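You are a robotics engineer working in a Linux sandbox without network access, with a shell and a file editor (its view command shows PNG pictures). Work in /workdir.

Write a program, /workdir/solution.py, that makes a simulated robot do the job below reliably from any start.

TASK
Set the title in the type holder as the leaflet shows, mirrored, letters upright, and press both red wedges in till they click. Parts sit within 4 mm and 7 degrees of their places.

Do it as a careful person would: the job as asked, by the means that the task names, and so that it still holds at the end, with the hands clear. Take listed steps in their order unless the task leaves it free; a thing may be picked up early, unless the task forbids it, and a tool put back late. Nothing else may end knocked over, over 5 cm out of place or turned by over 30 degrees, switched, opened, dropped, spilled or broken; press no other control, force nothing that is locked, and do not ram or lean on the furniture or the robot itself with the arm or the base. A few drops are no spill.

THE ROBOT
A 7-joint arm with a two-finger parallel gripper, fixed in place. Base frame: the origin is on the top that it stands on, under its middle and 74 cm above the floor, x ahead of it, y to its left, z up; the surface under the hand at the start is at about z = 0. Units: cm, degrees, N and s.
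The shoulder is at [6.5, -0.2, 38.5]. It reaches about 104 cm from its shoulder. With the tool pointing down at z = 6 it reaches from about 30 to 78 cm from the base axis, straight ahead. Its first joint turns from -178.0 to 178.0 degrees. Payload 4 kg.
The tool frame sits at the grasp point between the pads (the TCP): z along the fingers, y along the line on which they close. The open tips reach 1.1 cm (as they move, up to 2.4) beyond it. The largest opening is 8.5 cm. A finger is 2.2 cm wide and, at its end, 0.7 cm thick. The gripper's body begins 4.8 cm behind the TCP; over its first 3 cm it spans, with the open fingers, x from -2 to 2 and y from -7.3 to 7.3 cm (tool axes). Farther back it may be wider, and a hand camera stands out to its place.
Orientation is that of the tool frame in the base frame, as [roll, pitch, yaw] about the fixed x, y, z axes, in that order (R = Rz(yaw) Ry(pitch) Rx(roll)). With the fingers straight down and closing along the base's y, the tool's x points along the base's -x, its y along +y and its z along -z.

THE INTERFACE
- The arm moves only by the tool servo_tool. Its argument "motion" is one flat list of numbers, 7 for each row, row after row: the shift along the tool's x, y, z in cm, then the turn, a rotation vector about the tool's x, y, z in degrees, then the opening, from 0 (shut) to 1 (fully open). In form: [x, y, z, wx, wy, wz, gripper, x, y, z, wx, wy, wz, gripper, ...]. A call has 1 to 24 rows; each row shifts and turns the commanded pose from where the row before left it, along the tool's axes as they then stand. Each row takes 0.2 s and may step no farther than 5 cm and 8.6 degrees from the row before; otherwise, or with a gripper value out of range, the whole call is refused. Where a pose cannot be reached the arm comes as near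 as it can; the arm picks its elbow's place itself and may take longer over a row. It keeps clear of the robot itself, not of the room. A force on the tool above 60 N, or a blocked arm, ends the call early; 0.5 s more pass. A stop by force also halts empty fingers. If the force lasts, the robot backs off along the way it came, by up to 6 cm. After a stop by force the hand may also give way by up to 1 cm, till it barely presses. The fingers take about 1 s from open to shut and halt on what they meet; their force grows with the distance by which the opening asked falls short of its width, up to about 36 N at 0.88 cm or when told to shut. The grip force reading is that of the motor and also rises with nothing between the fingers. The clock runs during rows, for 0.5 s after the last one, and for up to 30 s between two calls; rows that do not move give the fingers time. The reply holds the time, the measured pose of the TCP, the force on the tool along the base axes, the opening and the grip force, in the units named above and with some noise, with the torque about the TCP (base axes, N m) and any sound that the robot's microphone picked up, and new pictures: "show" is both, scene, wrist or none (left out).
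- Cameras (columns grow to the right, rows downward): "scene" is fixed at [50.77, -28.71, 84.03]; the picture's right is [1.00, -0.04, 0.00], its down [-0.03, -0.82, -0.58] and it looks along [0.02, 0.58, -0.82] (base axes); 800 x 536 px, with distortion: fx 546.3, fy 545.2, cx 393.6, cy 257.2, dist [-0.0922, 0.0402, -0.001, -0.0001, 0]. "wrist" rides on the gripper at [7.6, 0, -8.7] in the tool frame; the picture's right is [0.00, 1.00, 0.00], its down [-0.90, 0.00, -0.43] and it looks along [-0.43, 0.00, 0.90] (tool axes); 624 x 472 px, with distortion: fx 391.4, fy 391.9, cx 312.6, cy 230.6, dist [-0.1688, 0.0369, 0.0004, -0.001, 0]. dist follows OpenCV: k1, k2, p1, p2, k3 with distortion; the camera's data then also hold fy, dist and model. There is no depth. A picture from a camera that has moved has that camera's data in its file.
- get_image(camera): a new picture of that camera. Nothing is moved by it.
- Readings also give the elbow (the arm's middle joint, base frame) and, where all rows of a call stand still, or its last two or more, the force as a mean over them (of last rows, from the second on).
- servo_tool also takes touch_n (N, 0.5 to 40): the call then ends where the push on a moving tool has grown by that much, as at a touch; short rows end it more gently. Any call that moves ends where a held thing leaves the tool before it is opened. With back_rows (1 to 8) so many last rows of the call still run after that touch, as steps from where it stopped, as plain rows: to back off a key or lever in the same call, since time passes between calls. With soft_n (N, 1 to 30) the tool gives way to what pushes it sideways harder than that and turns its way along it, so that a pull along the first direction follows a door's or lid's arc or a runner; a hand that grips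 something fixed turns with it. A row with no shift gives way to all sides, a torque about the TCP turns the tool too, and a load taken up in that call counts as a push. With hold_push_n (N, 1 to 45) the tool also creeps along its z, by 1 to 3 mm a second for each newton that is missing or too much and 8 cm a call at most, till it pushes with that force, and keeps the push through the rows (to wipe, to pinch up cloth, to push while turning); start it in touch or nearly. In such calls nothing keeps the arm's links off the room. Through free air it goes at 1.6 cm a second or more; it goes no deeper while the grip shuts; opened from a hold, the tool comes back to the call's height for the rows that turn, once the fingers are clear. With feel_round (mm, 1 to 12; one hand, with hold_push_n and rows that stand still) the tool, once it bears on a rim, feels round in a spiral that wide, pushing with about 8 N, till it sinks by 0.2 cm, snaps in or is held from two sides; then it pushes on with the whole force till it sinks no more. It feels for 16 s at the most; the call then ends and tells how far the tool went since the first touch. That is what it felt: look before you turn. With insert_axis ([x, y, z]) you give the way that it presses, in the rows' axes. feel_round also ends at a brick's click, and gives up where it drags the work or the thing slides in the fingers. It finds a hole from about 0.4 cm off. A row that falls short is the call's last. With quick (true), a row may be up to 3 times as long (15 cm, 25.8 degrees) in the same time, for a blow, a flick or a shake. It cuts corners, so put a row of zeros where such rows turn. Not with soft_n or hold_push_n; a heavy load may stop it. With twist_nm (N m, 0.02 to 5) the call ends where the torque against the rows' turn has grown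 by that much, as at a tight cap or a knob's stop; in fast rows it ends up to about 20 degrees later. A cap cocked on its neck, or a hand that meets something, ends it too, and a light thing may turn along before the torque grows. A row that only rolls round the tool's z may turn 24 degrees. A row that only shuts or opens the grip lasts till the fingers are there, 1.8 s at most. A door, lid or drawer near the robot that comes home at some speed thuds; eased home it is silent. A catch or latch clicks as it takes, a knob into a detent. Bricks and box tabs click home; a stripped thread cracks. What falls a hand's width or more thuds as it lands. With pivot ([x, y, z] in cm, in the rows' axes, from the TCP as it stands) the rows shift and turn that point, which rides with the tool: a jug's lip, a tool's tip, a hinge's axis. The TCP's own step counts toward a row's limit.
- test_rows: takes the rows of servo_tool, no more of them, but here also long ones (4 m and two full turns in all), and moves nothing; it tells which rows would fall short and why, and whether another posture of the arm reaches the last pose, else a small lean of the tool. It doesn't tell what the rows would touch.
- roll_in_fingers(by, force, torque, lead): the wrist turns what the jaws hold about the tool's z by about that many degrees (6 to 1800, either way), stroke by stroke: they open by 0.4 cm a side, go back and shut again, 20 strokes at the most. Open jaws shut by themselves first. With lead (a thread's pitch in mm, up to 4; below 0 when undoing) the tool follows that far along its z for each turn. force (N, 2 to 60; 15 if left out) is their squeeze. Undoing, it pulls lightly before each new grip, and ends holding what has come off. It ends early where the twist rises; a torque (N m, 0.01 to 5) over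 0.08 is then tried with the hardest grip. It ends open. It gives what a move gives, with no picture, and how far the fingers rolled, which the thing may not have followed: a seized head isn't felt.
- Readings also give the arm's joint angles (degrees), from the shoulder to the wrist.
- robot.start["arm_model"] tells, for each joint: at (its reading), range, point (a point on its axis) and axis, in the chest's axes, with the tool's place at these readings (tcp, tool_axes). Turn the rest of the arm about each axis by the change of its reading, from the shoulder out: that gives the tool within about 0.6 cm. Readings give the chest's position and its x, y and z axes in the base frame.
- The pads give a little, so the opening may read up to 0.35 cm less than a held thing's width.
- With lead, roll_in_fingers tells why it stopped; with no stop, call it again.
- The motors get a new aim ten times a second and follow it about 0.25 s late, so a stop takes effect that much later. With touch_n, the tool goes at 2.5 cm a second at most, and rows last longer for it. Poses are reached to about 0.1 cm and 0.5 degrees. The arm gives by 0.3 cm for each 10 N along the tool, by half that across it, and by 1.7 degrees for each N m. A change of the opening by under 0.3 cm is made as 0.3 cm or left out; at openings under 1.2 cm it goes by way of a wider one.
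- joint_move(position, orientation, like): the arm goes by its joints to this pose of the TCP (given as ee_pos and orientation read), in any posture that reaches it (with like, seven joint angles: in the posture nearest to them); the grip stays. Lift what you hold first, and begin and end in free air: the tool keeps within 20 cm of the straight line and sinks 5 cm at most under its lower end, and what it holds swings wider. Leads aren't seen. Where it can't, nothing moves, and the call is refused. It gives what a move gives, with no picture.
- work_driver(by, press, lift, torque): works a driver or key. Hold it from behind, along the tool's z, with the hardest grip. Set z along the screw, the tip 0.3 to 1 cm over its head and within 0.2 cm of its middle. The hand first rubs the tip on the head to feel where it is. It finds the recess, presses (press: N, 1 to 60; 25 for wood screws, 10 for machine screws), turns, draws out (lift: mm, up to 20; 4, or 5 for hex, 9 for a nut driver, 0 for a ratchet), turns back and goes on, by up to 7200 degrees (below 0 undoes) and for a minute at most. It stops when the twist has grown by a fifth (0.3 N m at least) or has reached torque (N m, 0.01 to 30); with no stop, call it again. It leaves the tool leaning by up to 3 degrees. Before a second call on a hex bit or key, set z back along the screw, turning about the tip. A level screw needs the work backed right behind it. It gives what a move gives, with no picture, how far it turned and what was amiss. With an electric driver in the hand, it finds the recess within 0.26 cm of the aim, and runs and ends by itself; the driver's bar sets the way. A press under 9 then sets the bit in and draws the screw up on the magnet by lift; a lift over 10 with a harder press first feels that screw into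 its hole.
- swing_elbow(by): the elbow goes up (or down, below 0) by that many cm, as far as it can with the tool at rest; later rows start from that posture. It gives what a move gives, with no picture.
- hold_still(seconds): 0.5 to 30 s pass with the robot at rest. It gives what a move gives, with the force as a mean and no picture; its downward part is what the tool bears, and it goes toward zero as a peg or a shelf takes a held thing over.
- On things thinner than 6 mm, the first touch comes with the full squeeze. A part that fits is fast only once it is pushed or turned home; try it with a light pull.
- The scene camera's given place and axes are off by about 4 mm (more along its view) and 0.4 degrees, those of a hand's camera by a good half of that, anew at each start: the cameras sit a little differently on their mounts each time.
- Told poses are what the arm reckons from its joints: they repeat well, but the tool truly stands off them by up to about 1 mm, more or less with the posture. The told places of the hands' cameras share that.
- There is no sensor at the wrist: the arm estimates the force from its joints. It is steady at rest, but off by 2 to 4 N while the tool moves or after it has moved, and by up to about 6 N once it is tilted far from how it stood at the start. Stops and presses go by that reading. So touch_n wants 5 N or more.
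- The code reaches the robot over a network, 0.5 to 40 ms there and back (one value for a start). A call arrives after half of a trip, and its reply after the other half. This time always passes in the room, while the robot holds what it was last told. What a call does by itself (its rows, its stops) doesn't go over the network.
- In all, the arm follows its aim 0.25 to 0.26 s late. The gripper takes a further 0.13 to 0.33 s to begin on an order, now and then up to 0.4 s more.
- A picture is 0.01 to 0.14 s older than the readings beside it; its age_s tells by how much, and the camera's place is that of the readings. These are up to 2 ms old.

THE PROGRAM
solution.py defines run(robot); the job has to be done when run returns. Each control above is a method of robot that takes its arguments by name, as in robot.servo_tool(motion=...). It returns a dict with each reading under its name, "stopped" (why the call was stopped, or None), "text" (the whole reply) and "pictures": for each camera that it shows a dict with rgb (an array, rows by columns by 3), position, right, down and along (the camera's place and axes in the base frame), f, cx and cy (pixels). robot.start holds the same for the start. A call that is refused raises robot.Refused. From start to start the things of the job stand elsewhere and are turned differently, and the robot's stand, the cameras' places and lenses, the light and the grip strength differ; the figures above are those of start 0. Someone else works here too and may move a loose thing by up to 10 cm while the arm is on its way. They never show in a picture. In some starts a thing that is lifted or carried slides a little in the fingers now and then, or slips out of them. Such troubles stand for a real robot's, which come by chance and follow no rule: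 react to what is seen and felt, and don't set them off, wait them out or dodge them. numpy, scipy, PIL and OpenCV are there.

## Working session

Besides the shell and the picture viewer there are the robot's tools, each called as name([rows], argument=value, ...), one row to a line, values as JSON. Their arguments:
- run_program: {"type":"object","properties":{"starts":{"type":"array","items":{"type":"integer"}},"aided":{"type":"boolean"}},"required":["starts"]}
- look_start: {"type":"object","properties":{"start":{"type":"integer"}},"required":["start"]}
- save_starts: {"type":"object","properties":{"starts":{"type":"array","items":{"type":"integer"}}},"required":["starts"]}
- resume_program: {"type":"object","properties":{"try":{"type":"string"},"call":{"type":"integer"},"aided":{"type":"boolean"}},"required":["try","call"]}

Start 0 reads:
clock: 0.0
ee_pos: [29.82, 44.28, 34.4]
orientation: [-180.0, 0.0, 180.0]
wrist_force: [0.0, 0.0, 0.0]
wrist_torque: [0.0, 0.0, 0.0]
grip_width: 8.51
grip_force: 0.1
joint angles: [68.3, 29.0, 11.0, 79.7, -5.6, 71.8, 123.0]
elbow: [14.11, 18.91, 75.22]
chest position: [0.0, 0.0, 38.46]
chest axes: [[1.0, 0.0001, 0.0], [-0.0001, 1.0, 0.0], [0.0, 0.0, 1.0]]
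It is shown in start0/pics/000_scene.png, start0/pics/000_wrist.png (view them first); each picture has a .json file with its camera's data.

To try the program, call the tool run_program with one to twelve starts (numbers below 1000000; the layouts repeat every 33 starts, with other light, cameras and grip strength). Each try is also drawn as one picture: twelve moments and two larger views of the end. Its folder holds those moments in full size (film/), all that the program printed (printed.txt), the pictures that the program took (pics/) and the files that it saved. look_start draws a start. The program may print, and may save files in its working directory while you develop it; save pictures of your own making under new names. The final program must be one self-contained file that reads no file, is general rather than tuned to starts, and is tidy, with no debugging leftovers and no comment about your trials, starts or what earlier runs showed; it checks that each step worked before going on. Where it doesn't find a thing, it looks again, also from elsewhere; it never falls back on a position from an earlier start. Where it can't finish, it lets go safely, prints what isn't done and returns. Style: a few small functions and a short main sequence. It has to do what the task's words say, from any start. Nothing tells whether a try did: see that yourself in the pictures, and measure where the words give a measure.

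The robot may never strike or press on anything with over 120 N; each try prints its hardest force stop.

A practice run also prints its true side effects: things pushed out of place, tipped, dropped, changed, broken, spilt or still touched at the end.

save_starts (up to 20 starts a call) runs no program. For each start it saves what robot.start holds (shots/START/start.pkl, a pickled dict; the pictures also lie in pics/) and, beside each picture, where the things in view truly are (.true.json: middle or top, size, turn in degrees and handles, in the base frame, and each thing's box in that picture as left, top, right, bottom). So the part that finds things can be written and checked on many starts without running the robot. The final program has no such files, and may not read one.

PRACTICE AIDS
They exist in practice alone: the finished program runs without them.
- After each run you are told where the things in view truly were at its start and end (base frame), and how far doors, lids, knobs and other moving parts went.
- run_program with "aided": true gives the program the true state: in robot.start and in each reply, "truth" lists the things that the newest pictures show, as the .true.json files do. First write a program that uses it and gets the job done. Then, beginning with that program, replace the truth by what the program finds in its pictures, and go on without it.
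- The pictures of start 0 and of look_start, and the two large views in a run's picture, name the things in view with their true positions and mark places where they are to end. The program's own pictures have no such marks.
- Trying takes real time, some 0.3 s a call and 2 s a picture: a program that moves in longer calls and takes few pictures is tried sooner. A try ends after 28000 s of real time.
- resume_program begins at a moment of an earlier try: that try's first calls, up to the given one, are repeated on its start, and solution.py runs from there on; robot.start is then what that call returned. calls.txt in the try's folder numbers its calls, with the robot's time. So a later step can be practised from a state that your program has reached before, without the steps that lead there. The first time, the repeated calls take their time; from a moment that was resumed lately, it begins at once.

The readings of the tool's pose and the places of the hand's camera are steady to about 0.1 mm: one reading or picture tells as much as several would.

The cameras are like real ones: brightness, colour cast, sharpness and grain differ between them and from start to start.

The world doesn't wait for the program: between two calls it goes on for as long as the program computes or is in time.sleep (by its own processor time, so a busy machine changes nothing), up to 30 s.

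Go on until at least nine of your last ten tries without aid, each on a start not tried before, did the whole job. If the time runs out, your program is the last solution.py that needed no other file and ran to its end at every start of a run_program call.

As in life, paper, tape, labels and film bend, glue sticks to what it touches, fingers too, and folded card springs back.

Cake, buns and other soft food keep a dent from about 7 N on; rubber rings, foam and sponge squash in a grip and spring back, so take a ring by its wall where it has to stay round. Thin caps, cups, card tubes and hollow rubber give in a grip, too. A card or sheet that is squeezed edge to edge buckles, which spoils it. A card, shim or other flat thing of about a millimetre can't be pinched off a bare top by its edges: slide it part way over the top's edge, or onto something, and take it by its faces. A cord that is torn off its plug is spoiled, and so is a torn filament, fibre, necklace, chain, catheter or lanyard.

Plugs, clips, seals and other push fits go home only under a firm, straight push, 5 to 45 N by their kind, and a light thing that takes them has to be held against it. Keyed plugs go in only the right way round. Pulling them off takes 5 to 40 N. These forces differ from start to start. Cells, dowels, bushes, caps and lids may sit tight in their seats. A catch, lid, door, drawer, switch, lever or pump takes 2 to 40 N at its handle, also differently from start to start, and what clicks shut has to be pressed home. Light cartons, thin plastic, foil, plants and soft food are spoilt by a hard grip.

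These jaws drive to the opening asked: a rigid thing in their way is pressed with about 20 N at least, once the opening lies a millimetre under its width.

```bash
cd /workdir; ls -laR . | head -50; cat start0/pics/*.json; nproc; free -g; python3 -c "import cv2, scipy, numpy; print(cv2.__version__, scipy.__version__, numpy.__version__)"
```

```text
.:
total 16
drwxr-xr-x  4 agent agent 4096 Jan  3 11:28 .
drwxr-xr-x 22 root  root  4096 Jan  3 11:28 ..
drwxr-xr-x  2 agent agent 4096 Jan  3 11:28 pics
drwxr-xr-x  3 agent agent 4096 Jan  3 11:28 start0

./pics:
total 8
drwxr-xr-x 2 agent agent 4096 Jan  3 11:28 .
drwxr-xr-x 4 agent agent 4096 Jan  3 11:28 ..

./start0:
total 12
drwxr-xr-x 3 agent agent 4096 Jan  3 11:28 .
drwxr-xr-x 4 agent agent 4096 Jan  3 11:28 ..
drwxr-xr-x 2 agent agent 4096 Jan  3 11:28 pics

./start0/pics:
total 1080
drwxr-xr-x 2 agent agent   4096 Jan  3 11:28 .
drwxr-xr-x 3 agent agent   4096 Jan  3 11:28 ..
-rw-r--r-- 1 agent agent    275 Jan  1  1970 000_scene.json
-rw-r--r-- 1 agent agent 635172 Jan  1  1970 000_scene.png
-rw-r--r-- 1 agent agent    267 Jan  1  1970 000_wrist.json
-rw-r--r-- 1 agent agent 447999 Jan  1  1970 000_wrist.png
{"position": [50.77, -28.71, 84.03], "right": [0.9993, -0.0364, 0.0], "down": [-0.0297, -0.8151, -0.5786], "along": [0.0211, 0.5782, -0.8156], "f": 546.3, "cx": 393.6, "cy": 257.2, "fy": 545.2, "dist": [-0.0922, 0.0402, -0.001, -0.0001, 0], "model": "radial", "age_s": 0.113}{"position": [22.25, 44.27, 42.99], "right": [-0.0017, 1.0, 0.0], "down": [0.9027, 0.0016, 0.4302], "along": [0.4302, 0.0008, -0.9027], "f": 391.4, "cx": 312.6, "cy": 230.6, "fy": 391.9, "dist": [-0.1688, 0.0369, 0.0004, -0.001, 0], "model": "radial", "age_s": 0.109}2
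               total        used        free      shared  buff/cache   available
Mem:               3           0           3           0           0           3
Swap:              0           0           0
4.12.0 1.16.1 2.3.5
```

View /workdir/start0/pics/000_scene.png

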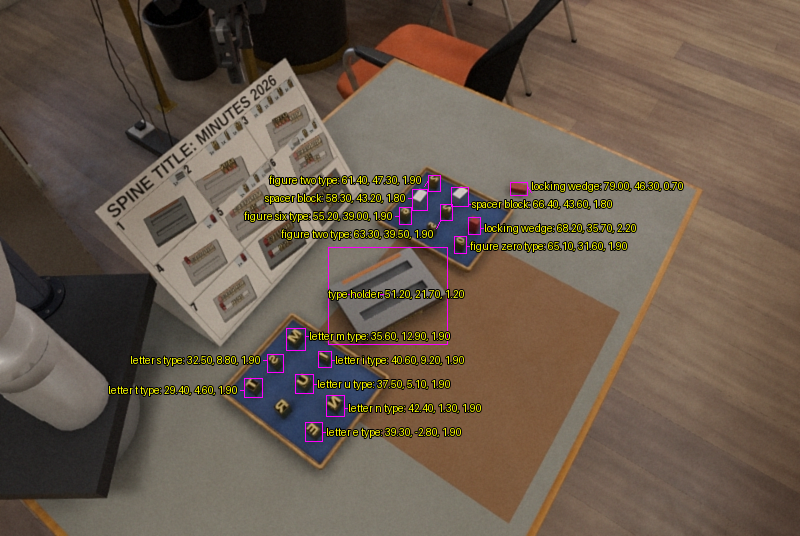

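View /workdir/start0/pics/000_wrist.png

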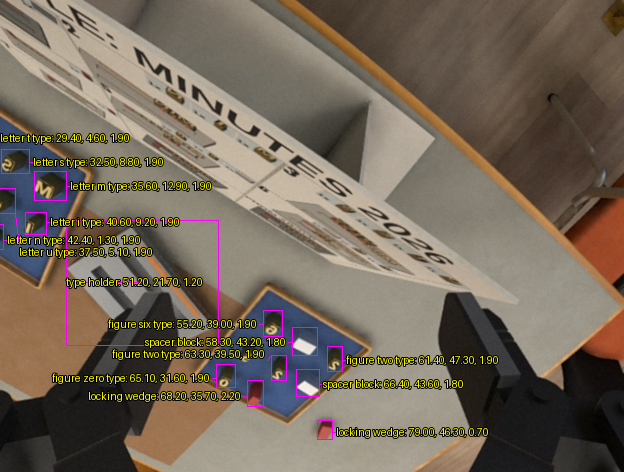

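save_starts(starts=[0,1,2,3,4,5,6,7,8,9,10,11,12,13,14,15,16,17,18,19])

```text
shots/0: start.pkl, pics/000_scene.true.json, pics/000_wrist.true.json
shots/1: start.pkl, pics/000_scene.true.json, pics/000_wrist.true.json
shots/2: start.pkl, pics/000_scene.true.json, pics/000_wrist.true.json
shots/3: start.pkl, pics/000_scene.true.json, pics/000_wrist.true.json
shots/4: start.pkl, pics/000_scene.true.json, pics/000_wrist.true.json
shots/5: start.pkl, pics/000_scene.true.json, pics/000_wrist.true.json
shots/6: start.pkl, pics/000_scene.true.json, pics/000_wrist.true.json
shots/7: start.pkl, pics/000_scene.true.json, pics/000_wrist.true.json
shots/8: start.pkl, pics/000_scene.true.json, pics/000_wrist.true.json
shots/9: start.pkl, pics/000_scene.true.json, pics/000_wrist.true.json
shots/10: start.pkl, pics/000_scene.true.json, pics/000_wrist.true.json
shots/11: start.pkl, pics/000_scene.true.json, pics/000_wrist.true.json
shots/12: start.pkl, pics/000_scene.true.json, pics/000_wrist.true.json
shots/13: start.pkl, pics/000_scene.true.json, pics/000_wrist.true.json
shots/14: start.pkl, pics/000_scene.true.json, pics/000_wrist.true.json
shots/15: start.pkl, pics/000_scene.true.json, pics/000_wrist.true.json
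shots/16: start.pkl, pics/000_scene.true.json, pics/000_wrist.true.json
shots/17: start.pkl, pics/000_scene.true.json, pics/000_wrist.true.json
shots/18: start.pkl, pics/000_scene.true.json, pics/000_wrist.true.json
shots/19: start.pkl, pics/000_scene.true.json, pics/000_wrist.true.json
```

```bash
cd /workdir; ls -R shots/0; cat shots/0/pics/000_scene.true.json; echo; python3 -c "
import pickle
d=pickle.load(open('shots/0/start.pkl','rb'))
for k,v in d.items():
    if k=='pictures':
        for c,p in v.items():
            print(c,{a:(b if a!='rgb' else b.shape) for a,b in p.items()})
    else: print(k,v)
"
```

```text
shots/0:
pics
start.pkl

shots/0/pics:
000_scene.json
000_scene.png
000_scene.true.json
000_wrist.json
000_wrist.png
000_wrist.true.json
{"time_s": 0.0, "things": [{"name": "type holder", "centre": [51.2, 21.7, 1.2], "size": [17.0, 12.0, 2.4], "yaw": 29.0, "tilt": 0, "foot_top_z": [0.0, 2.4], "box": [328, 247, 447, 344]}, {"name": "letter m type", "centre": [35.6, 12.9, 1.9], "size": [2.2, 1.8, 2.8], "yaw": 55.0, "tilt": 0, "foot_top_z": [0.5, 3.3], "box": [286, 328, 305, 350]}, {"name": "letter i type", "centre": [40.6, 9.2, 1.9], "size": [1.0, 1.8, 2.8], "yaw": 58.0, "tilt": 0, "foot_top_z": [0.5, 3.3], "box": [318, 351, 331, 367]}, {"name": "letter n type", "centre": [42.4, 1.3, 1.9], "size": [1.8, 1.8, 2.8], "yaw": 55.0, "tilt": 0, "foot_top_z": [0.5, 3.3], "box": [326, 395, 344, 416]}, {"name": "letter u type", "centre": [37.5, 5.1, 1.9], "size": [1.7, 1.8, 2.8], "yaw": 56.0, "tilt": 0, "foot_top_z": [0.5, 3.3], "box": [295, 374, 313, 393]}, {"name": "letter t type", "centre": [29.4, 4.6, 1.9], "size": [1.6, 1.8, 2.8], "yaw": 58.0, "tilt": 0, "foot_top_z": [0.5, 3.3], "box": [244, 378, 262, 397]}, {"name": "letter e type", "centre": [39.3, -2.8, 1.9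], "size": [1.5, 1.8, 2.8], "yaw": 49.0, "tilt": 0, "foot_top_z": [0.5, 3.3], "box": [305, 422, 322, 441]}, {"name": "letter s type", "centre": [32.5, 8.8, 1.9], "size": [1.4, 1.8, 2.8], "yaw": 49.0, "tilt": 0, "foot_top_z": [0.5, 3.3], "box": [267, 354, 283, 372]}, {"name": "spacer block", "centre": [58.3, 43.2, 1.8], "size": [2.9, 1.8, 2.5], "yaw": 56.0, "tilt": 0, "foot_top_z": [0.5, 3.0], "box": [412, 189, 427, 210]}, {"name": "figure two type", "centre": [61.4, 47.3, 1.9], "size": [1.2, 1.8, 2.8], "yaw": 58.0, "tilt": 0, "foot_top_z": [0.5, 3.3], "box": [428, 175, 440, 191]}, {"name": "figure zero type", "centre": [65.1, 31.6, 1.9], "size": [1.4, 1.8, 2.8], "yaw": 56.0, "tilt": 0, "foot_top_z": [0.5, 3.3], "box": [454, 236, 466, 253]}, {"name": "figure two type", "centre": [63.3, 39.5, 1.9], "size": [1.2, 1.8, 2.8], "yaw": 55.0, "tilt": 0, "foot_top_z": [0.5, 3.3], "box": [440, 204, 452, 220]}, {"name": "figure six type", "centre": [55.2, 39.0, 1.9], "size": [1.5, 1.8, 2.8], "yaw": 47.0, "tilt": 0, "foot_top_z": [0.5, 3.3], "box": [399, 207, 411, 224]}, {"name": "spacer block", "centre": [66.4, 43.6, 1.8], "size": [2.9, 1.8, 2.5], "yaw": 47.0, "tilt": 0, "foot_top_z": [0.5, 3.0], "box": [451, 187, 468, 206]}, {"name": "locking wedge", "centre": [68.2, 35.7, 2.2], "size": [1.4, 1.8, 3.4], "yaw": 53.0, "tilt": 0, "foot_top_z": [0.5, 3.9], "box": [468, 217, 480, 234]}, {"name": "locking wedge", "centre": [79.0, 46.3, 0.7], "size": [1.4, 1.8, 3.4], "yaw": -16.0, "tilt": 90, "foot_top_z": [0.0, 1.4], "box": [510, 182, 527, 195]}]}
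stopped None
text clock: 0.0
ee_pos: [29.82, 44.28, 34.4]
orientation: [-180.0, 0.0, 180.0]
wrist_force: [0.0, 0.0, 0.0]
wrist_torque: [0.0, 0.0, 0.0]
grip_width: 8.51
grip_force: 0.1
joint angles: [68.3, 29.0, 11.0, 79.7, -5.6, 71.8, 123.0]
elbow: [14.11, 18.91, 75.22]
chest position: [0.0, 0.0, 38.46]
chest axes: [[1.0, 0.0001, 0.0], [-0.0001, 1.0, 0.0], [0.0, 0.0, 1.0]]
clock 0.0
ee_pos [29.82, 44.28, 34.4]
orientation [-180.0, 0.0, 180.0]
wrist_force [0.0, 0.0, 0.0]
wrist_torque [0.0, 0.0, 0.0]
grip_width 8.51
grip_force 0.1
joint angles [68.3, 29.0, 11.0, 79.7, -5.6, 71.8, 123.0]
elbow [14.11, 18.91, 75.22]
chest position [0.0, 0.0, 38.46]
chest axes [[1.0, 0.0001, 0.0], [-0.0001, 1.0, 0.0], [0.0, 0.0, 1.0]]
scene {'position': array([ 50.77, -28.71,  84.03]), 'right': array([ 0.9993, -0.0364,  0.    ]), 'down': array([-0.0297, -0.8151, -0.5786]), 'along': array([ 0.0211,  0.5782, -0.8156]), 'f': 546.3, 'cx': 393.6, 'cy': 257.2, 'fy': 545.2, 'dist': array([-0.0922,  0.0402, -0.001 , -0.0001,  0.    ]), 'model': 'radial', 'age_s': 0.113, 'rgb': (536, 800, 3)}
wrist {'position': array([22.25, 44.27, 42.99]), 'right': array([-0.0017,  1.    ,  0.    ]), 'down': array([0.9027, 0.0016, 0.4302]), 'along': array([ 4.302e-01,  8.000e-04, -9.027e-01]), 'f': 391.4, 'cx': 312.6, 'cy': 230.6, 'fy': 391.9, 'dist': array([-0.1688,  0.0369,  0.0004, -0.001 ,  0.    ]), 'model': 'radial', 'age_s': 0.109, 'rgb': (472, 624, 3)}
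arm_model {'at': [68.33, 29.04, 11.0, 79.68, -5.6, 71.83, 123.05], 'range': [[-175.0, 175.0], [-126.0, 126.0], [-175.0, 175.0], [2.0, 145.0], [-175.0, 175.0], [-117.0, 117.0], [-175.0, 175.0]], 'point': [[6.0, 0.0, -12.83], [6.5, -0.2, 0.0], [10.86, 9.06, 18.4], [14.09, 18.88, 36.73], [24.35, 35.8, 30.17], [29.82, 44.25, 26.86], [29.81, 44.25, 10.12]], 'axis': [[0.0, 0.0, 1.0], [-0.9293, 0.3692, 0.0], [-0.1792, -0.4511, -0.8743], [-0.8507, 0.5174, -0.0926], [-0.5183, -0.7963, 0.312], [-0.8381, 0.5455, 0.0002], [0.0002, 0.0001, 1.0]], 'slides': [False, False, False, False, False, False, False], 'tcp': [29.8, 44.25, -4.09], 'tool_axes': [[-1.0, 0.0003, 0.0002], [0.0003, 1.0, -0.0001], [-0.0002, -0.0001, -1.0]]}
```

```bash
cd /workdir; mkdir -p dev; python3 -c "
import cv2, numpy as np
for j in range(0,20,4):
    ims=[cv2.imread(f'shots/{i}/pics/000_scene.png') for i in range(j,j+4)]
    print([im.shape for im in ims])
    ims=[cv2.resize(im,(800,536)) for im in ims]
    cv2.imwrite(f'dev/m{j}.png',np.vstack([np.hstack(ims[:2]),np.hstack(ims[2:])]))
"
```

```text
[(536, 800, 3), (536, 800, 3), (536, 800, 3), (536, 800, 3)]
[(536, 800, 3), (536, 800, 3), (536, 800, 3), (536, 800, 3)]
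[(536, 800, 3), (536, 800, 3), (536, 800, 3), (536, 800, 3)]
[(536, 800, 3), (536, 800, 3), (536, 800, 3), (536, 800, 3)]
[(536, 800, 3), (536, 800, 3), (536, 800, 3), (536, 800, 3)]
```

View /workdir/dev/m0.png

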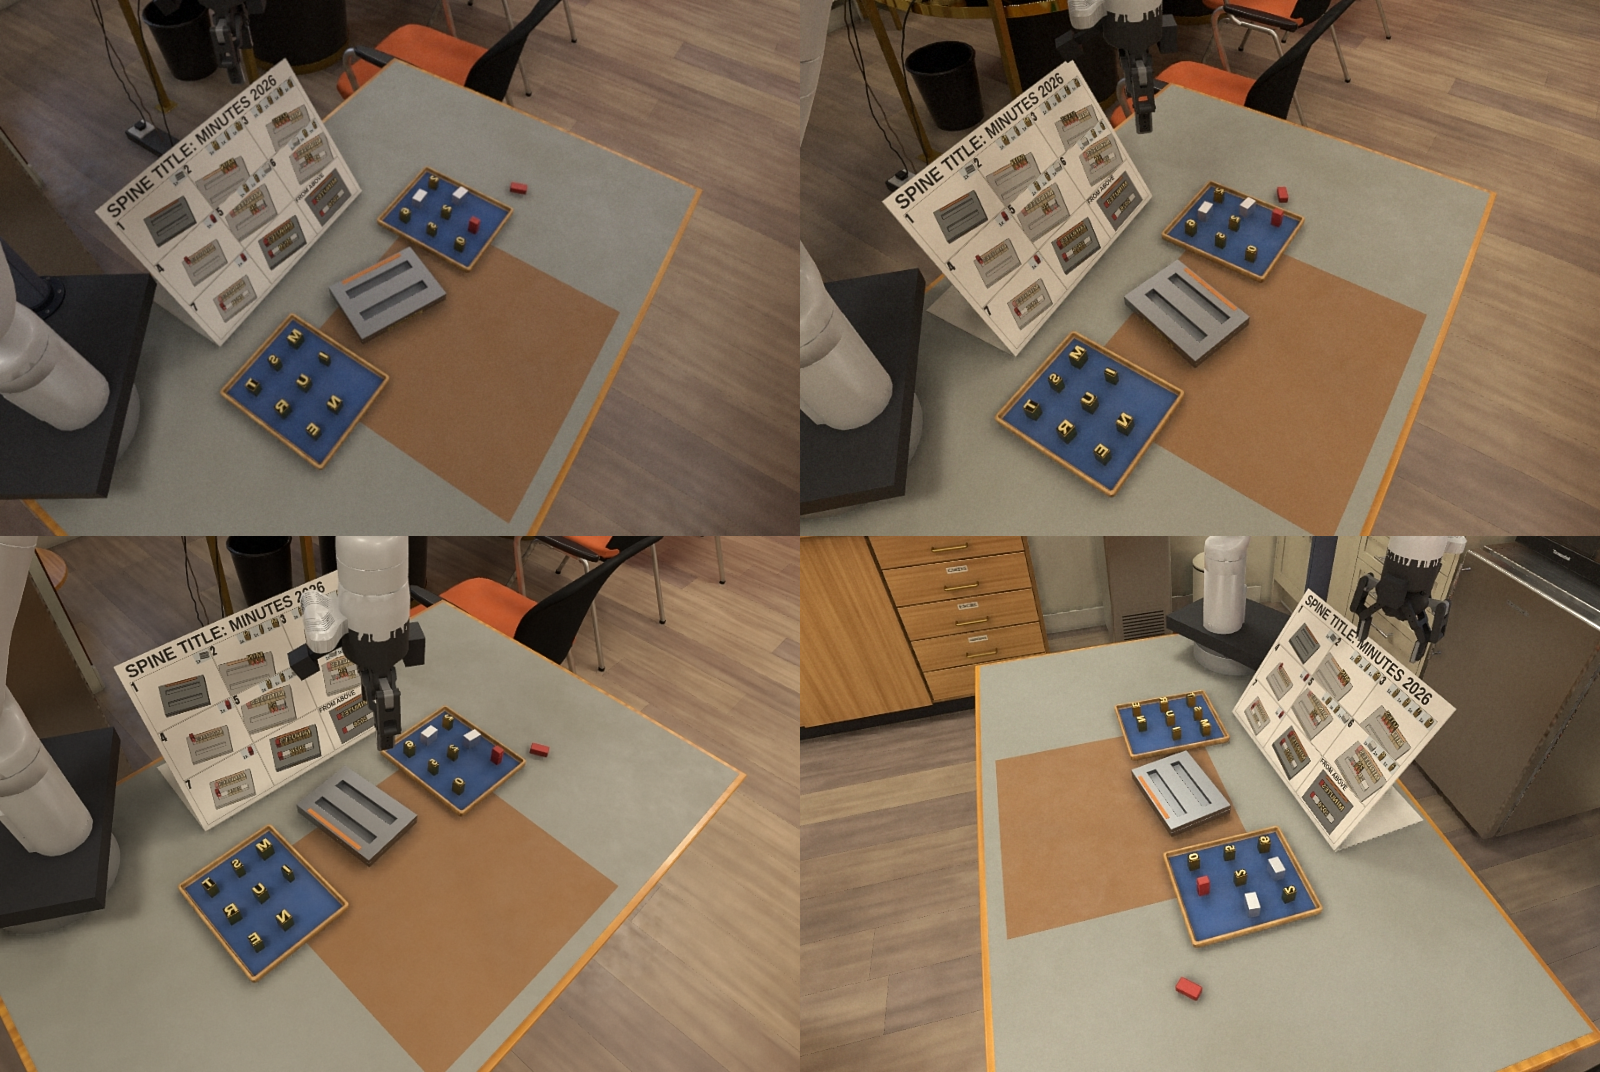

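View /workdir/dev/m4.png

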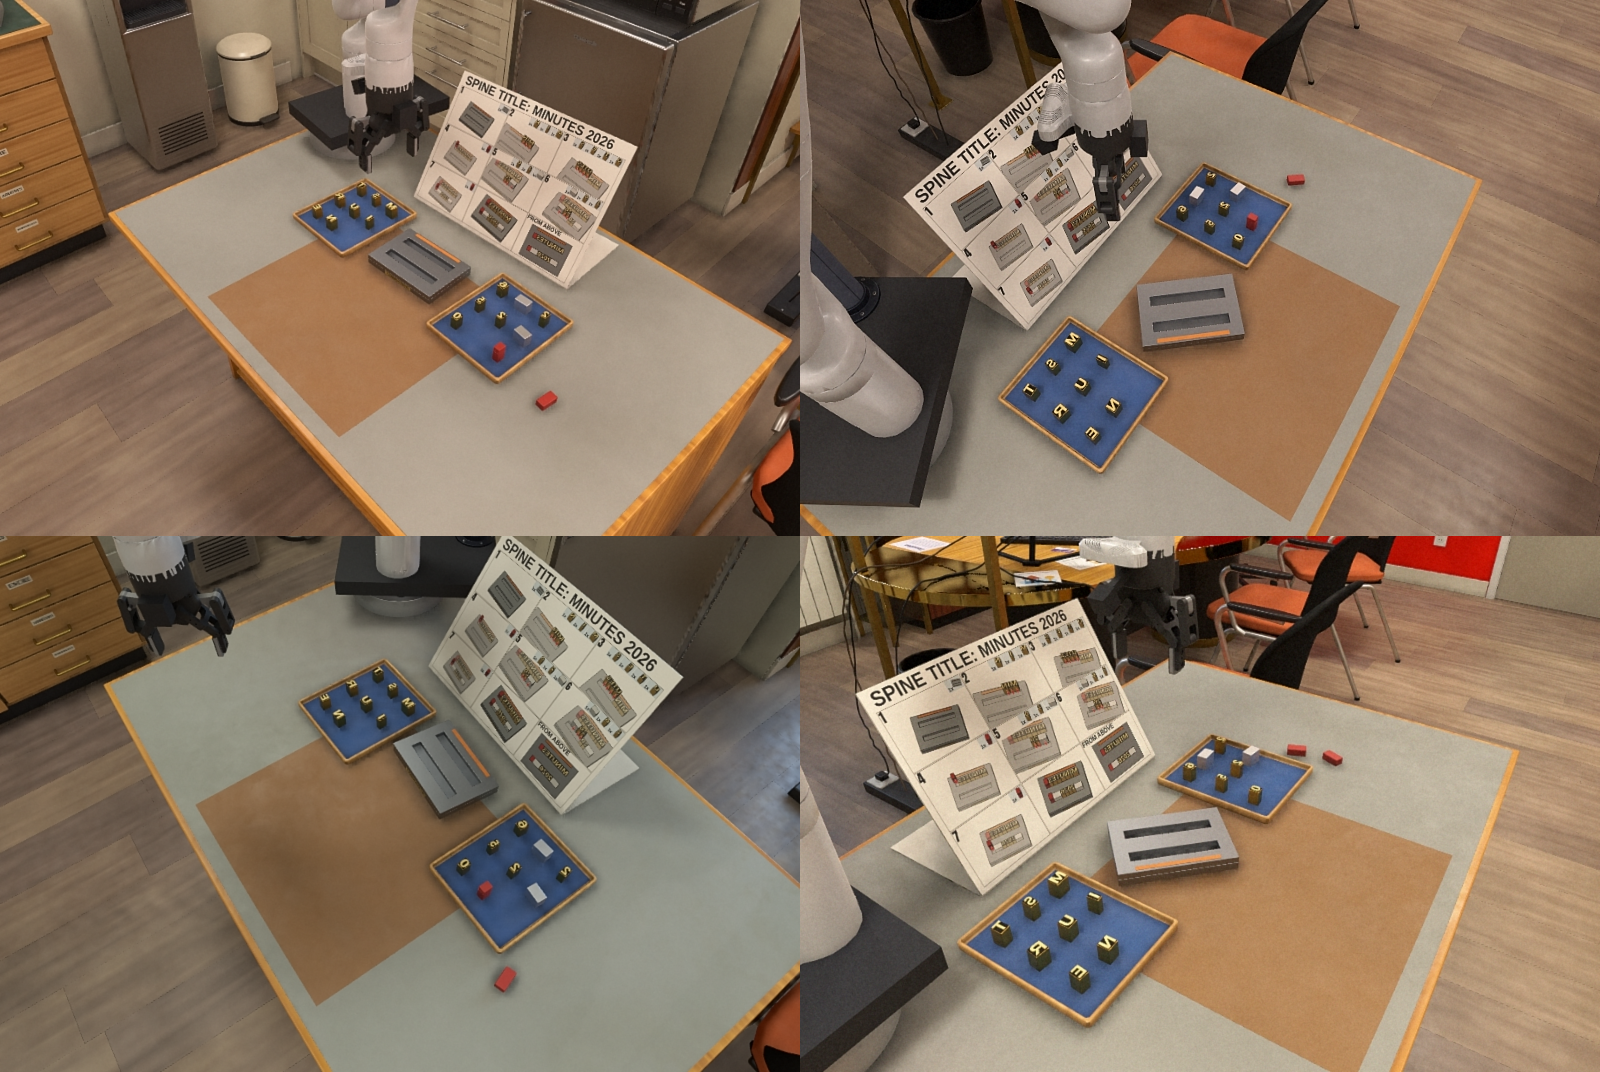

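save_starts(starts=[20,21,22,23,24,25,26,27,28,29,30,31,32,33,34,35])

```text
shots/20: start.pkl, pics/000_scene.true.json, pics/000_wrist.true.json
shots/21: start.pkl, pics/000_scene.true.json, pics/000_wrist.true.json
shots/22: start.pkl, pics/000_scene.true.json, pics/000_wrist.true.json
shots/23: start.pkl, pics/000_scene.true.json, pics/000_wrist.true.json
shots/24: start.pkl, pics/000_scene.true.json, pics/000_wrist.true.json
shots/25: start.pkl, pics/000_scene.true.json, pics/000_wrist.true.json
shots/26: start.pkl, pics/000_scene.true.json, pics/000_wrist.true.json
shots/27: start.pkl, pics/000_scene.true.json, pics/000_wrist.true.json
shots/28: start.pkl, pics/000_scene.true.json, pics/000_wrist.true.json
shots/29: start.pkl, pics/000_scene.true.json, pics/000_wrist.true.json
shots/30: start.pkl, pics/000_scene.true.json, pics/000_wrist.true.json
shots/31: start.pkl, pics/000_scene.true.json, pics/000_wrist.true.json
shots/32: start.pkl, pics/000_scene.true.json, pics/000_wrist.true.json
shots/33: start.pkl, pics/000_scene.true.json, pics/000_wrist.true.json
shots/34: start.pkl, pics/000_scene.true.json, pics/000_wrist.true.json
shots/35: start.pkl, pics/000_scene.true.json, pics/000_wrist.true.json
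```

```bash
cd /workdir; cat > dev/tab.py <<'E'
import json,pickle,numpy as np
for i in range(36):
    t=json.load(open(f'shots/{i}/pics/000_scene.true.json'))['things']
    d=pickle.load(open(f'shots/{i}/start.pkl','rb'))
    h=[x for x in t if x['name']=='type holder'][0]
    w=[x for x in t if 'wedge' in x['name']]
    m=[x for x in t if 'letter m' in x['name']]
    print(i,len(t),'H',h['centre'],h['yaw'],'M',m[0]['centre'] if m else None,m[0]['yaw'] if m else None,'W',[(x['centre'],x['yaw'],x['tilt']) for x in w],'ee',d['ee_pos'], [x['name'] for x in t if x['tilt']>3 and 'wedge' not in x['name']])
E
python3 dev/tab.py
```

```text
0 16 H [51.2, 21.7, 1.2] 29.0 M [35.6, 12.9, 1.9] 55.0 W [([68.2, 35.7, 2.2], 53.0, 0), ([79.0, 46.3, 0.7], -16.0, 90)] ee [29.82, 44.28, 34.4] []
1 16 H [52.2, 11.2, 1.2] -59.0 M [34.3, 5.7, 1.9] 48.0 W [([77.0, 35.4, 0.7], 80.0, 90), ([73.2, 27.9, 2.2], 46.0, 0)] ee [48.59, 24.43, 31.76] []
2 16 H [51.0, -0.3, 1.2] 125.0 M [35.1, -4.5, 1.9] 32.0 W [([87.6, 7.0, 0.7], 147.0, 90), ([78.6, 6.3, 2.2], 30.0, 0)] ee [53.87, -7.25, 29.79] []
3 16 H [46.8, 25.1, 1.2] -109.0 M [30.3, 16.5, 1.9] 62.0 W [([60.0, 43.0, 2.2], 60.0, 0), ([73.3, 52.5, 0.7], 105.0, 90)] ee [20.32, 46.1, 29.31] []
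4 16 H [50.6, -15.8, 1.2] 10.0 M [33.6, -10.9, 1.9] 8.0 W [([89.4, -17.8, 0.7], -89.0, 90), ([77.7, -18.4, 2.2], 6.0, 0)] ee [50.75, -22.96, 29.54] []
5 16 H [48.2, 20.4, 1.2] -172.0 M [29.0, 14.2, 1.9] 59.0 W [([60.0, 39.2, 2.2], 57.0, 0), ([69.8, 51.3, 0.7], 6.0, 90)] ee [37.53, 27.76, 24.51] []
6 16 H [52.4, 10.3, 1.2] 31.0 M [38.9, 3.3, 1.9] 39.0 W [([76.5, 16.5, 2.2], 37.0, 0), ([89.9, 19.3, 0.7], -35.0, 90)] ee [52.3, -28.09, 29.15] []
7 16 H [47.6, -17.1, 1.2] 136.0 M [31.7, -9.9, 1.9] 3.0 W [([84.1, -27.0, 0.7], -110.0, 90), ([82.9, -20.5, 0.7], 115.0, 90)] ee [53.55, -9.28, 26.33] []
8 16 H [45.9, 23.5, 1.2] 177.0 M [33.2, 12.6, 1.9] 59.0 W [([71.1, 49.9, 0.7], -157.0, 90), ([66.8, 42.2, 2.2], 57.0, 0)] ee [37.42, 25.45, 34.53] []
9 16 H [47.2, 5.6, 1.2] -68.0 M [32.6, 2.9, 1.9] 34.0 W [([71.1, 12.7, 2.2], 32.0, 0), ([83.9, 18.2, 0.7], 105.0, 90)] ee [49.4, -24.61, 24.75] []
10 16 H [47.9, 2.3, 1.2] 38.0 M [31.1, 1.2, 1.9] 36.0 W [([69.5, 11.8, 2.2], 34.0, 0), ([82.1, 21.6, 0.7], 132.0, 90)] ee [31.9, 27.2, 33.13] []
11 16 H [54.6, 5.9, 1.2] 151.0 M [37.6, 1.4, 1.9] 34.0 W [([76.2, 10.9, 2.2], 32.0, 0), ([80.6, 13.7, 2.2], 32.0, 0)] ee [47.75, 8.83, 35.42] []
12 16 H [34.7, 42.2, 1.2] 161.0 M [22.3, 24.8, 1.9] 85.0 W [([39.5, 60.7, 2.2], 83.0, 0), ([39.9, 74.8, 0.7], 159.0, 90)] ee [39.17, 39.65, 26.31] []
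13 16 H [55.6, 14.9, 1.2] -8.0 M [35.4, 8.8, 1.9] 52.0 W [([69.2, 29.8, 2.2], 50.0, 0), ([81.8, 40.6, 0.7], -97.0, 90)] ee [48.53, -5.69, 32.83] []
14 16 H [55.2, 0.4, 1.2] 154.0 M [34.7, 0.5, 1.9] 36.0 W [([84.5, 14.4, 0.7], 77.0, 90), ([87.8, 19.4, 0.7], -46.0, 90)] ee [43.61, -18.34, 26.43] []
15 16 H [50.0, -2.2, 1.2] 135.0 M [33.9, -1.1, 1.9] 11.0 W [([73.2, -7.3, 2.2], 9.0, 0), ([86.5, -5.0, 0.7], 42.0, 90)] ee [51.65, -6.09, 34.42] []
16 16 H [52.8, 5.4, 1.2] -145.0 M [36.0, -0.5, 1.9] 34.0 W [([91.7, 12.4, 0.7], -158.0, 90), ([86.3, 18.5, 0.7], 61.0, 90)] ee [55.29, -16.28, 28.02] []
17 16 H [50.1, 16.6, 1.2] 136.0 M [30.4, 12.4, 1.9] 50.0 W [([65.0, 32.0, 2.2], 48.0, 0), ([76.8, 43.5, 0.7], 152.0, 90)] ee [38.65, 29.2, 26.31] []
18 16 H [38.5, 31.3, 1.2] -105.0 M [27.8, 19.5, 1.9] 61.0 W [([68.5, 57.7, 0.7], -56.0, 90), ([66.1, 53.2, 0.7], -12.0, 90)] ee [9.57, 47.43, 24.83] []
19 16 H [51.6, 22.2, 1.2] -23.0 M [30.1, 17.6, 1.9] 47.0 W [([79.7, 42.0, 0.7], 97.0, 90), ([73.7, 44.1, 0.7], 134.0, 90)] ee [45.53, 26.5, 27.43] []
20 16 H [50.2, -4.1, 1.2] -44.0 M [29.6, -5.3, 1.9] 34.0 W [([79.1, 3.5, 0.7], 172.0, 90), ([83.7, 11.6, 0.7], 115.0, 90)] ee [47.29, -26.76, 35.42] []
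21 16 H [48.2, 10.3, 1.2] -107.0 M [30.2, 4.0, 1.9] 55.0 W [([63.0, 26.5, 2.2], 53.0, 0), ([74.9, 37.4, 0.7], -72.0, 90)] ee [45.67, 29.44, 29.87] []
22 16 H [54.0, 15.2, 1.2] 137.0 M [33.7, 9.9, 1.9] 49.0 W [([68.7, 28.8, 2.2], 47.0, 0), ([77.1, 35.7, 0.7], -172.0, 90)] ee [50.26, -20.59, 35.48] []
23 16 H [34.6, 38.8, 1.2] -159.0 M [25.2, 23.7, 1.9] 82.0 W [([44.6, 73.0, 0.7], 35.0, 90), ([49.4, 74.1, 0.7], -98.0, 90)] ee [21.03, 40.9, 32.19] []
24 16 H [44.5, 23.1, 1.2] -124.0 M [29.2, 35.3, 1.9] 2.0 W [([67.0, 22.9, 2.2], 0.0, 0), ([79.9, 18.7, 0.7], -27.0, 90)] ee [28.66, 46.16, 28.51] []
25 16 H [52.4, 3.0, 1.2] 141.0 M [36.1, -2.8, 1.9] 35.0 W [([88.8, 11.3, 0.7], 10.0, 90), ([86.9, 15.9, 0.7], -142.0, 90)] ee [53.78, 2.4, 28.54] []
26 16 H [32.2, 44.9, 1.2] -49.0 M [21.5, 28.3, 1.9] 92.0 W [([34.1, 66.1, 2.2], 90.0, 0), ([40.1, 75.9, 0.7], -6.0, 90)] ee [45.15, 18.58, 33.74] []
27 16 H [27.4, 39.3, 1.2] -68.0 M [22.6, 23.7, 1.9] 83.0 W [([44.3, 74.2, 0.7], 24.0, 90), ([41.4, 64.3, 2.2], 81.0, 0)] ee [-6.11, 43.81, 28.23] []
28 16 H [26.7, 46.3, 1.2] 15.0 M [34.0, 63.3, 1.9] -91.0 W [([19.9, 26.1, 2.2], -93.0, 0), ([19.7, 20.9, 2.2], -93.0, 0)] ee [38.44, 17.1, 35.25] []
29 16 H [43.8, 30.7, 1.2] 123.0 M [25.3, 21.5, 1.9] 62.0 W [([63.1, 62.1, 0.7], 67.0, 90), ([60.5, 58.3, 0.7], 152.0, 90)] ee [52.68, -5.0, 28.09] []
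30 16 H [48.5, -19.4, 1.2] 97.0 M [31.6, -12.6, 1.9] 5.0 W [([85.4, -24.8, 0.7], -53.0, 90), ([75.2, -22.8, 2.2], 3.0, 0)] ee [52.71, -13.45, 29.1] []
31 16 H [33.4, 8.6, 1.2] -118.0 M [40.0, 24.0, 1.9] -97.0 W [([21.8, -11.4, 2.2], -99.0, 0), ([21.7, -24.3, 0.7], -19.0, 90)] ee [31.25, 28.33, 25.18] []
32 16 H [43.3, 29.6, 1.2] -23.0 M [27.5, 18.2, 1.9] 55.0 W [([70.6, 46.9, 0.7], -14.0, 90), ([68.7, 51.4, 0.7], -120.0, 90)] ee [18.7, 47.33, 31.34] []
33 16 H [51.2, 21.7, 1.2] 29.0 M [35.6, 12.9, 1.9] 55.0 W [([68.2, 35.7, 2.2], 53.0, 0), ([79.0, 46.3, 0.7], -16.0, 90)] ee [49.16, -15.93, 35.35] []
34 16 H [52.2, 11.2, 1.2] -59.0 M [34.3, 5.7, 1.9] 48.0 W [([77.0, 35.4, 0.7], 80.0, 90), ([73.2, 27.9, 2.2], 46.0, 0)] ee [53.17, -1.83, 34.95] []
35 16 H [51.0, -0.3, 1.2] 125.0 M [35.1, -4.5, 1.9] 32.0 W [([87.6, 7.0, 0.7], 147.0, 90), ([78.6, 6.3, 2.2], 30.0, 0)] ee [45.81, -25.85, 25.61] []
```

```bash
cd /workdir; python3 -c "
import cv2, numpy as np
ids=[11,12,16,18,24,26,28,31,27]
ims=[cv2.resize(cv2.imread(f'shots/{i}/pics/000_scene.png'),(600,402),interpolation=cv2.INTER_AREA) for i in ids]
for i,im in zip(ids,ims): cv2.putText(im,str(i),(5,25),0,0.9,(0,255,255),2)
cv2.imwrite('dev/m.png',np.vstack([np.hstack(ims[k:k+3]) for k in (0,3,6)]))
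"
```

```text
(no output)
```

View /workdir/dev/m.png

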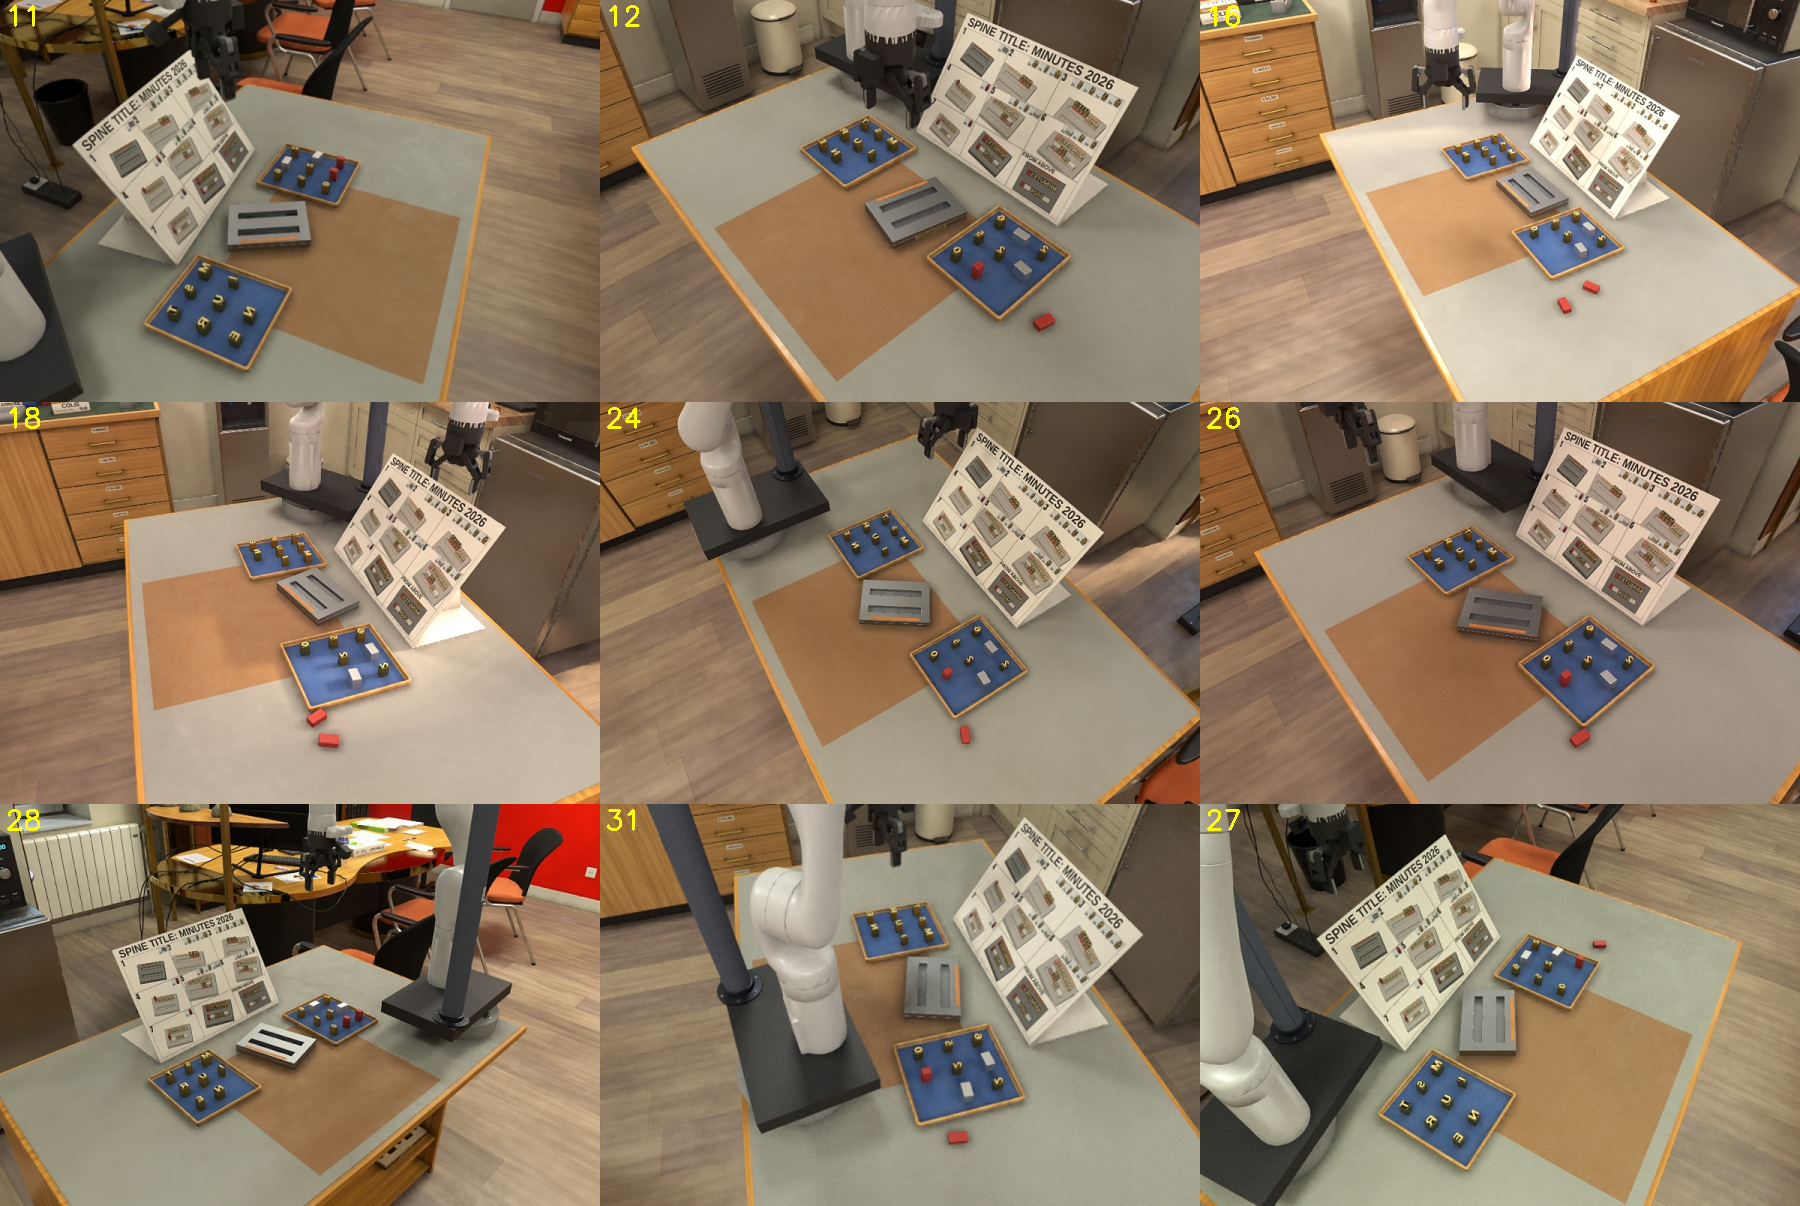

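look_start(start=7)

```text
clock: 0.0
ee_pos: [53.55, -9.28, 26.33]
orientation: [180.0, 0.0, -179.9]
wrist_force: [0.0, 0.0, 0.0]
wrist_torque: [0.0, 0.0, 0.0]
grip_width: 8.51
grip_force: 0.0
joint angles: [16.5, 36.7, 44.8, 92.4, -28.3, 62.8, -144.0]
elbow: [30.7, 6.49, 71.99]
chest position: [-0.0, -0.01, 38.46]
chest axes: [[1.0, 0.0003, 0.0], [-0.0003, 1.0, 0.0], [0.0, 0.0, 1.0]]
pictures: runs/003_start7/pics/000_scene.png, runs/003_start7/pics/000_wrist.png
```

```bash
cd /workdir; cat > dev/lib.py <<'E'
import numpy as np, cv2, pickle, json
from scipy.spatial.transform import Rotation as Rot
def K(c): return np.array([[c['f'],0,c['cx']],[0,c['fy'],c['cy']],[0,0,1.]])
def Rc(c): return np.array([c['right'],c['down'],c['along']],float)
def rays(c,uv):
    n=cv2.undistortPointsIter(np.array(uv,float).reshape(-1,1,2),K(c),np.array(c['dist'],float),None,None,(3,40,1e-9)).reshape(-1,2)
    return np.c_[n,np.ones(len(n))]@Rc(c)
def onz(c,uv,z):
    d=rays(c,uv);p=np.array(c['position'],float)
    return p+d*((z-p[2])/d[:,2])[:,None]
def proj(c,P):
    q=(np.array(P,float).reshape(-1,3)-c['position'])@Rc(c).T
    return cv2.projectPoints(q,np.zeros(3),np.zeros(3),K(c),np.array(c['dist'],float))[0].reshape(-1,2)
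def load(png):
    c=json.load(open(png[:-4]+'.json')); c['rgb']=cv2.imread(png)[:,:,::-1].copy(); 
    for k in ('position','right','down','along','dist'): c[k]=np.array(c[k],float)
    return c
E
python3 -c "
import sys; sys.path.insert(0,'dev')
from lib import *
c=load('shots/0/pics/000_scene.png')
b=onz(c,[(220,345),(362,190)],0);print(b)
d=b[1]-b[0];print(np.linalg.norm(d),np.degrees(np.arctan2(d[1],d[0])))
u=d/np.linalg.norm(d)
for px,bb in (((96,211),b[0]),((287,59),b[1])):
    r=rays(c,[px])[0];t=((bb-c['position'])@u)/(r@u);p=c['position']+t*r;print(p,p-bb,np.linalg.norm(p-bb))
print(onz(c,[(292,313),(388,376),(322,468),(220,392)],1.2))
print(onz(c,[(427,168),(514,205),(470,270),(377,220)],1.2))
"

```

```text
[[22.60474366 13.49167065  0.        ]
 [47.0303507  48.1741475   0.        ]]
42.42033096975848 54.84435631576048
[ 9.89563232 22.44223554 25.50986087] [-12.70911133   8.95056488  25.50986087] 29.872849282549026
[34.77084875 56.80806885 25.87906946] [-12.25950195   8.63392134  25.87906946] 29.909299923046664
[[34.8120304  18.72769322  1.2       ]
 [51.14866994  6.45667114  1.2       ]
 [40.95545748 -7.83766308  1.2       ]
 [24.16519883  4.4996205   1.2       ]]
[[60.79399853 52.84592586  1.2       ]
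 [77.50909463 41.97561727  1.2       ]
 [66.7945278  26.61938085  1.2       ]
 [49.99639602 39.05354383  1.2       ]]
```

View /workdir/runs/003_start7/pics/000_wrist.png

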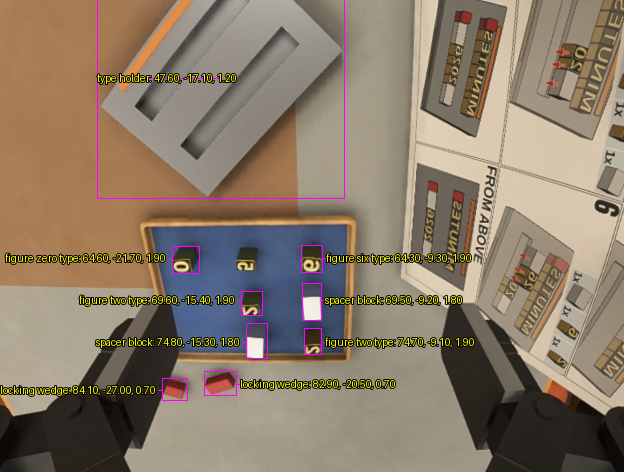

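```bash
cd /workdir; cat > dev/base.py <<'E'
import numpy as np, cv2, pickle, json, time
from scipy.spatial.transform import Rotation as Rot
def pose(r): return np.array(r['ee_pos'],float), Rot.from_euler('xyz',r['orientation'],degrees=True).as_matrix()
def down(yaw):
    """tool pointing down; tool -x (camera's view side) heads along yaw"""
    return Rot.from_euler('z',yaw,degrees=True).as_matrix()@np.diag([-1.,1,-1])
class Arm:
    def __init__(s,robot):
        s.robot=robot; s.r=robot.start; s.p,s.R=pose(s.r); s.g=1.0
    def rows(s,p,R,g,step=4.5,ang=8.0):
        rv=Rot.from_matrix(s.R.T@R).as_rotvec(degrees=True)
        n=max(1,int(np.ceil(max(np.linalg.norm(p-s.p)/step,np.linalg.norm(rv)/ang))))
        out=[];Rk=s.R.copy();dR=Rot.from_rotvec(rv/n,degrees=True).as_matrix()
        for k in range(n):
            out.append([*(Rk.T@(p-s.p)/n),*(rv/n),g]);Rk=Rk@dR
        return out
    def go(s,p,R=None,g=None,step=4.5,ang=8.0,show='none',still=0,**kw):
        p=np.array(p,float);R=s.R if R is None else R; s.g=s.g if g is None else g
        rows=s.rows(p,R,s.g,step,ang)+[[0]*6+[s.g]]*still
        while rows:
            part,rows=rows[:24],rows[24:]
            s.r=s.robot.servo_tool(motion=[float(x) for row in part for x in row],show=show if not rows else 'none',**kw)
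            if s.r['stopped']: break
        q,Q=pose(s.r)
        print('go',np.round(p,2),'err',np.round(q-p,2),np.round(Rot.from_matrix(Q@R.T).as_rotvec(degrees=True),2),'F',s.r['wrist_force'],'w',s.r['grip_width'],s.r['grip_force'],'J',s.r['joint angles'],s.r['stopped'],'t',s.r['clock'])
        s.p,s.R=(q,Q) if s.r['stopped'] else (p,R)
        return s.r
CAM=np.array([7.6,0,-8.7])
def view(target,dist,R):
    al=R@np.array([-0.43,0,0.903])
    return np.array(target)-al*dist-R@CAM
E
cat dev/base.py > solution.py; cat >> solution.py <<'E'
def run(robot):
    a=Arm(robot)
    A=np.array([22.6,13.5,0]);u=np.array([0.576,0.818,0]);v=np.array([-12.5,8.8,25.7])/29.9
    a.go([45,25,36],down(0))
    a.go([50,20,34],down(70))
    R=down(145)@Rot.from_euler('y',-28,degrees=True).as_matrix()
    print(R)
    a.go([48,22,30],down(145))
    a.go(view(A+21*u+15*v,34,R),R,g=1,show='both',still=2)
    for vv in (21,13,7):
        for uu in ((8,21,34) if vv!=13 else (34,21,8)):
            a.go(view(A+uu*u+vv*v,19.5,R),R,show='wrist',still=2)
    a.go([50,20,30],down(145))
    for yaw in (119,29):
        R=down(yaw)@Rot.from_euler('y',25,degrees=True).as_matrix()
        a.go(view([51.2,21.7,2.4],19,R),R,show='wrist',still=2)
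    print(a.r['text'])
    R=down(29)
    a.go(view([51.2,21.7,2.4],18,R),R,show='wrist',still=2)
    R=down(0)@Rot.from_euler('y',25,degrees=True).as_matrix()
    a.go(view([38,5,3.3],24,R),R,show='wrist',still=2)
    a.go(view([63,40,3.3],24,R),R,show='wrist',still=2)
    R=down(30)
    a.go(view([68.2,35.7,3],17,R),R,show='wrist',still=2)
    R=down(30)@Rot.from_euler('y',-20,degrees=True).as_matrix()
    a.go(view([79,46.3,1],18,R),R,show='wrist',still=2)
E
```

```text
(no output)
```

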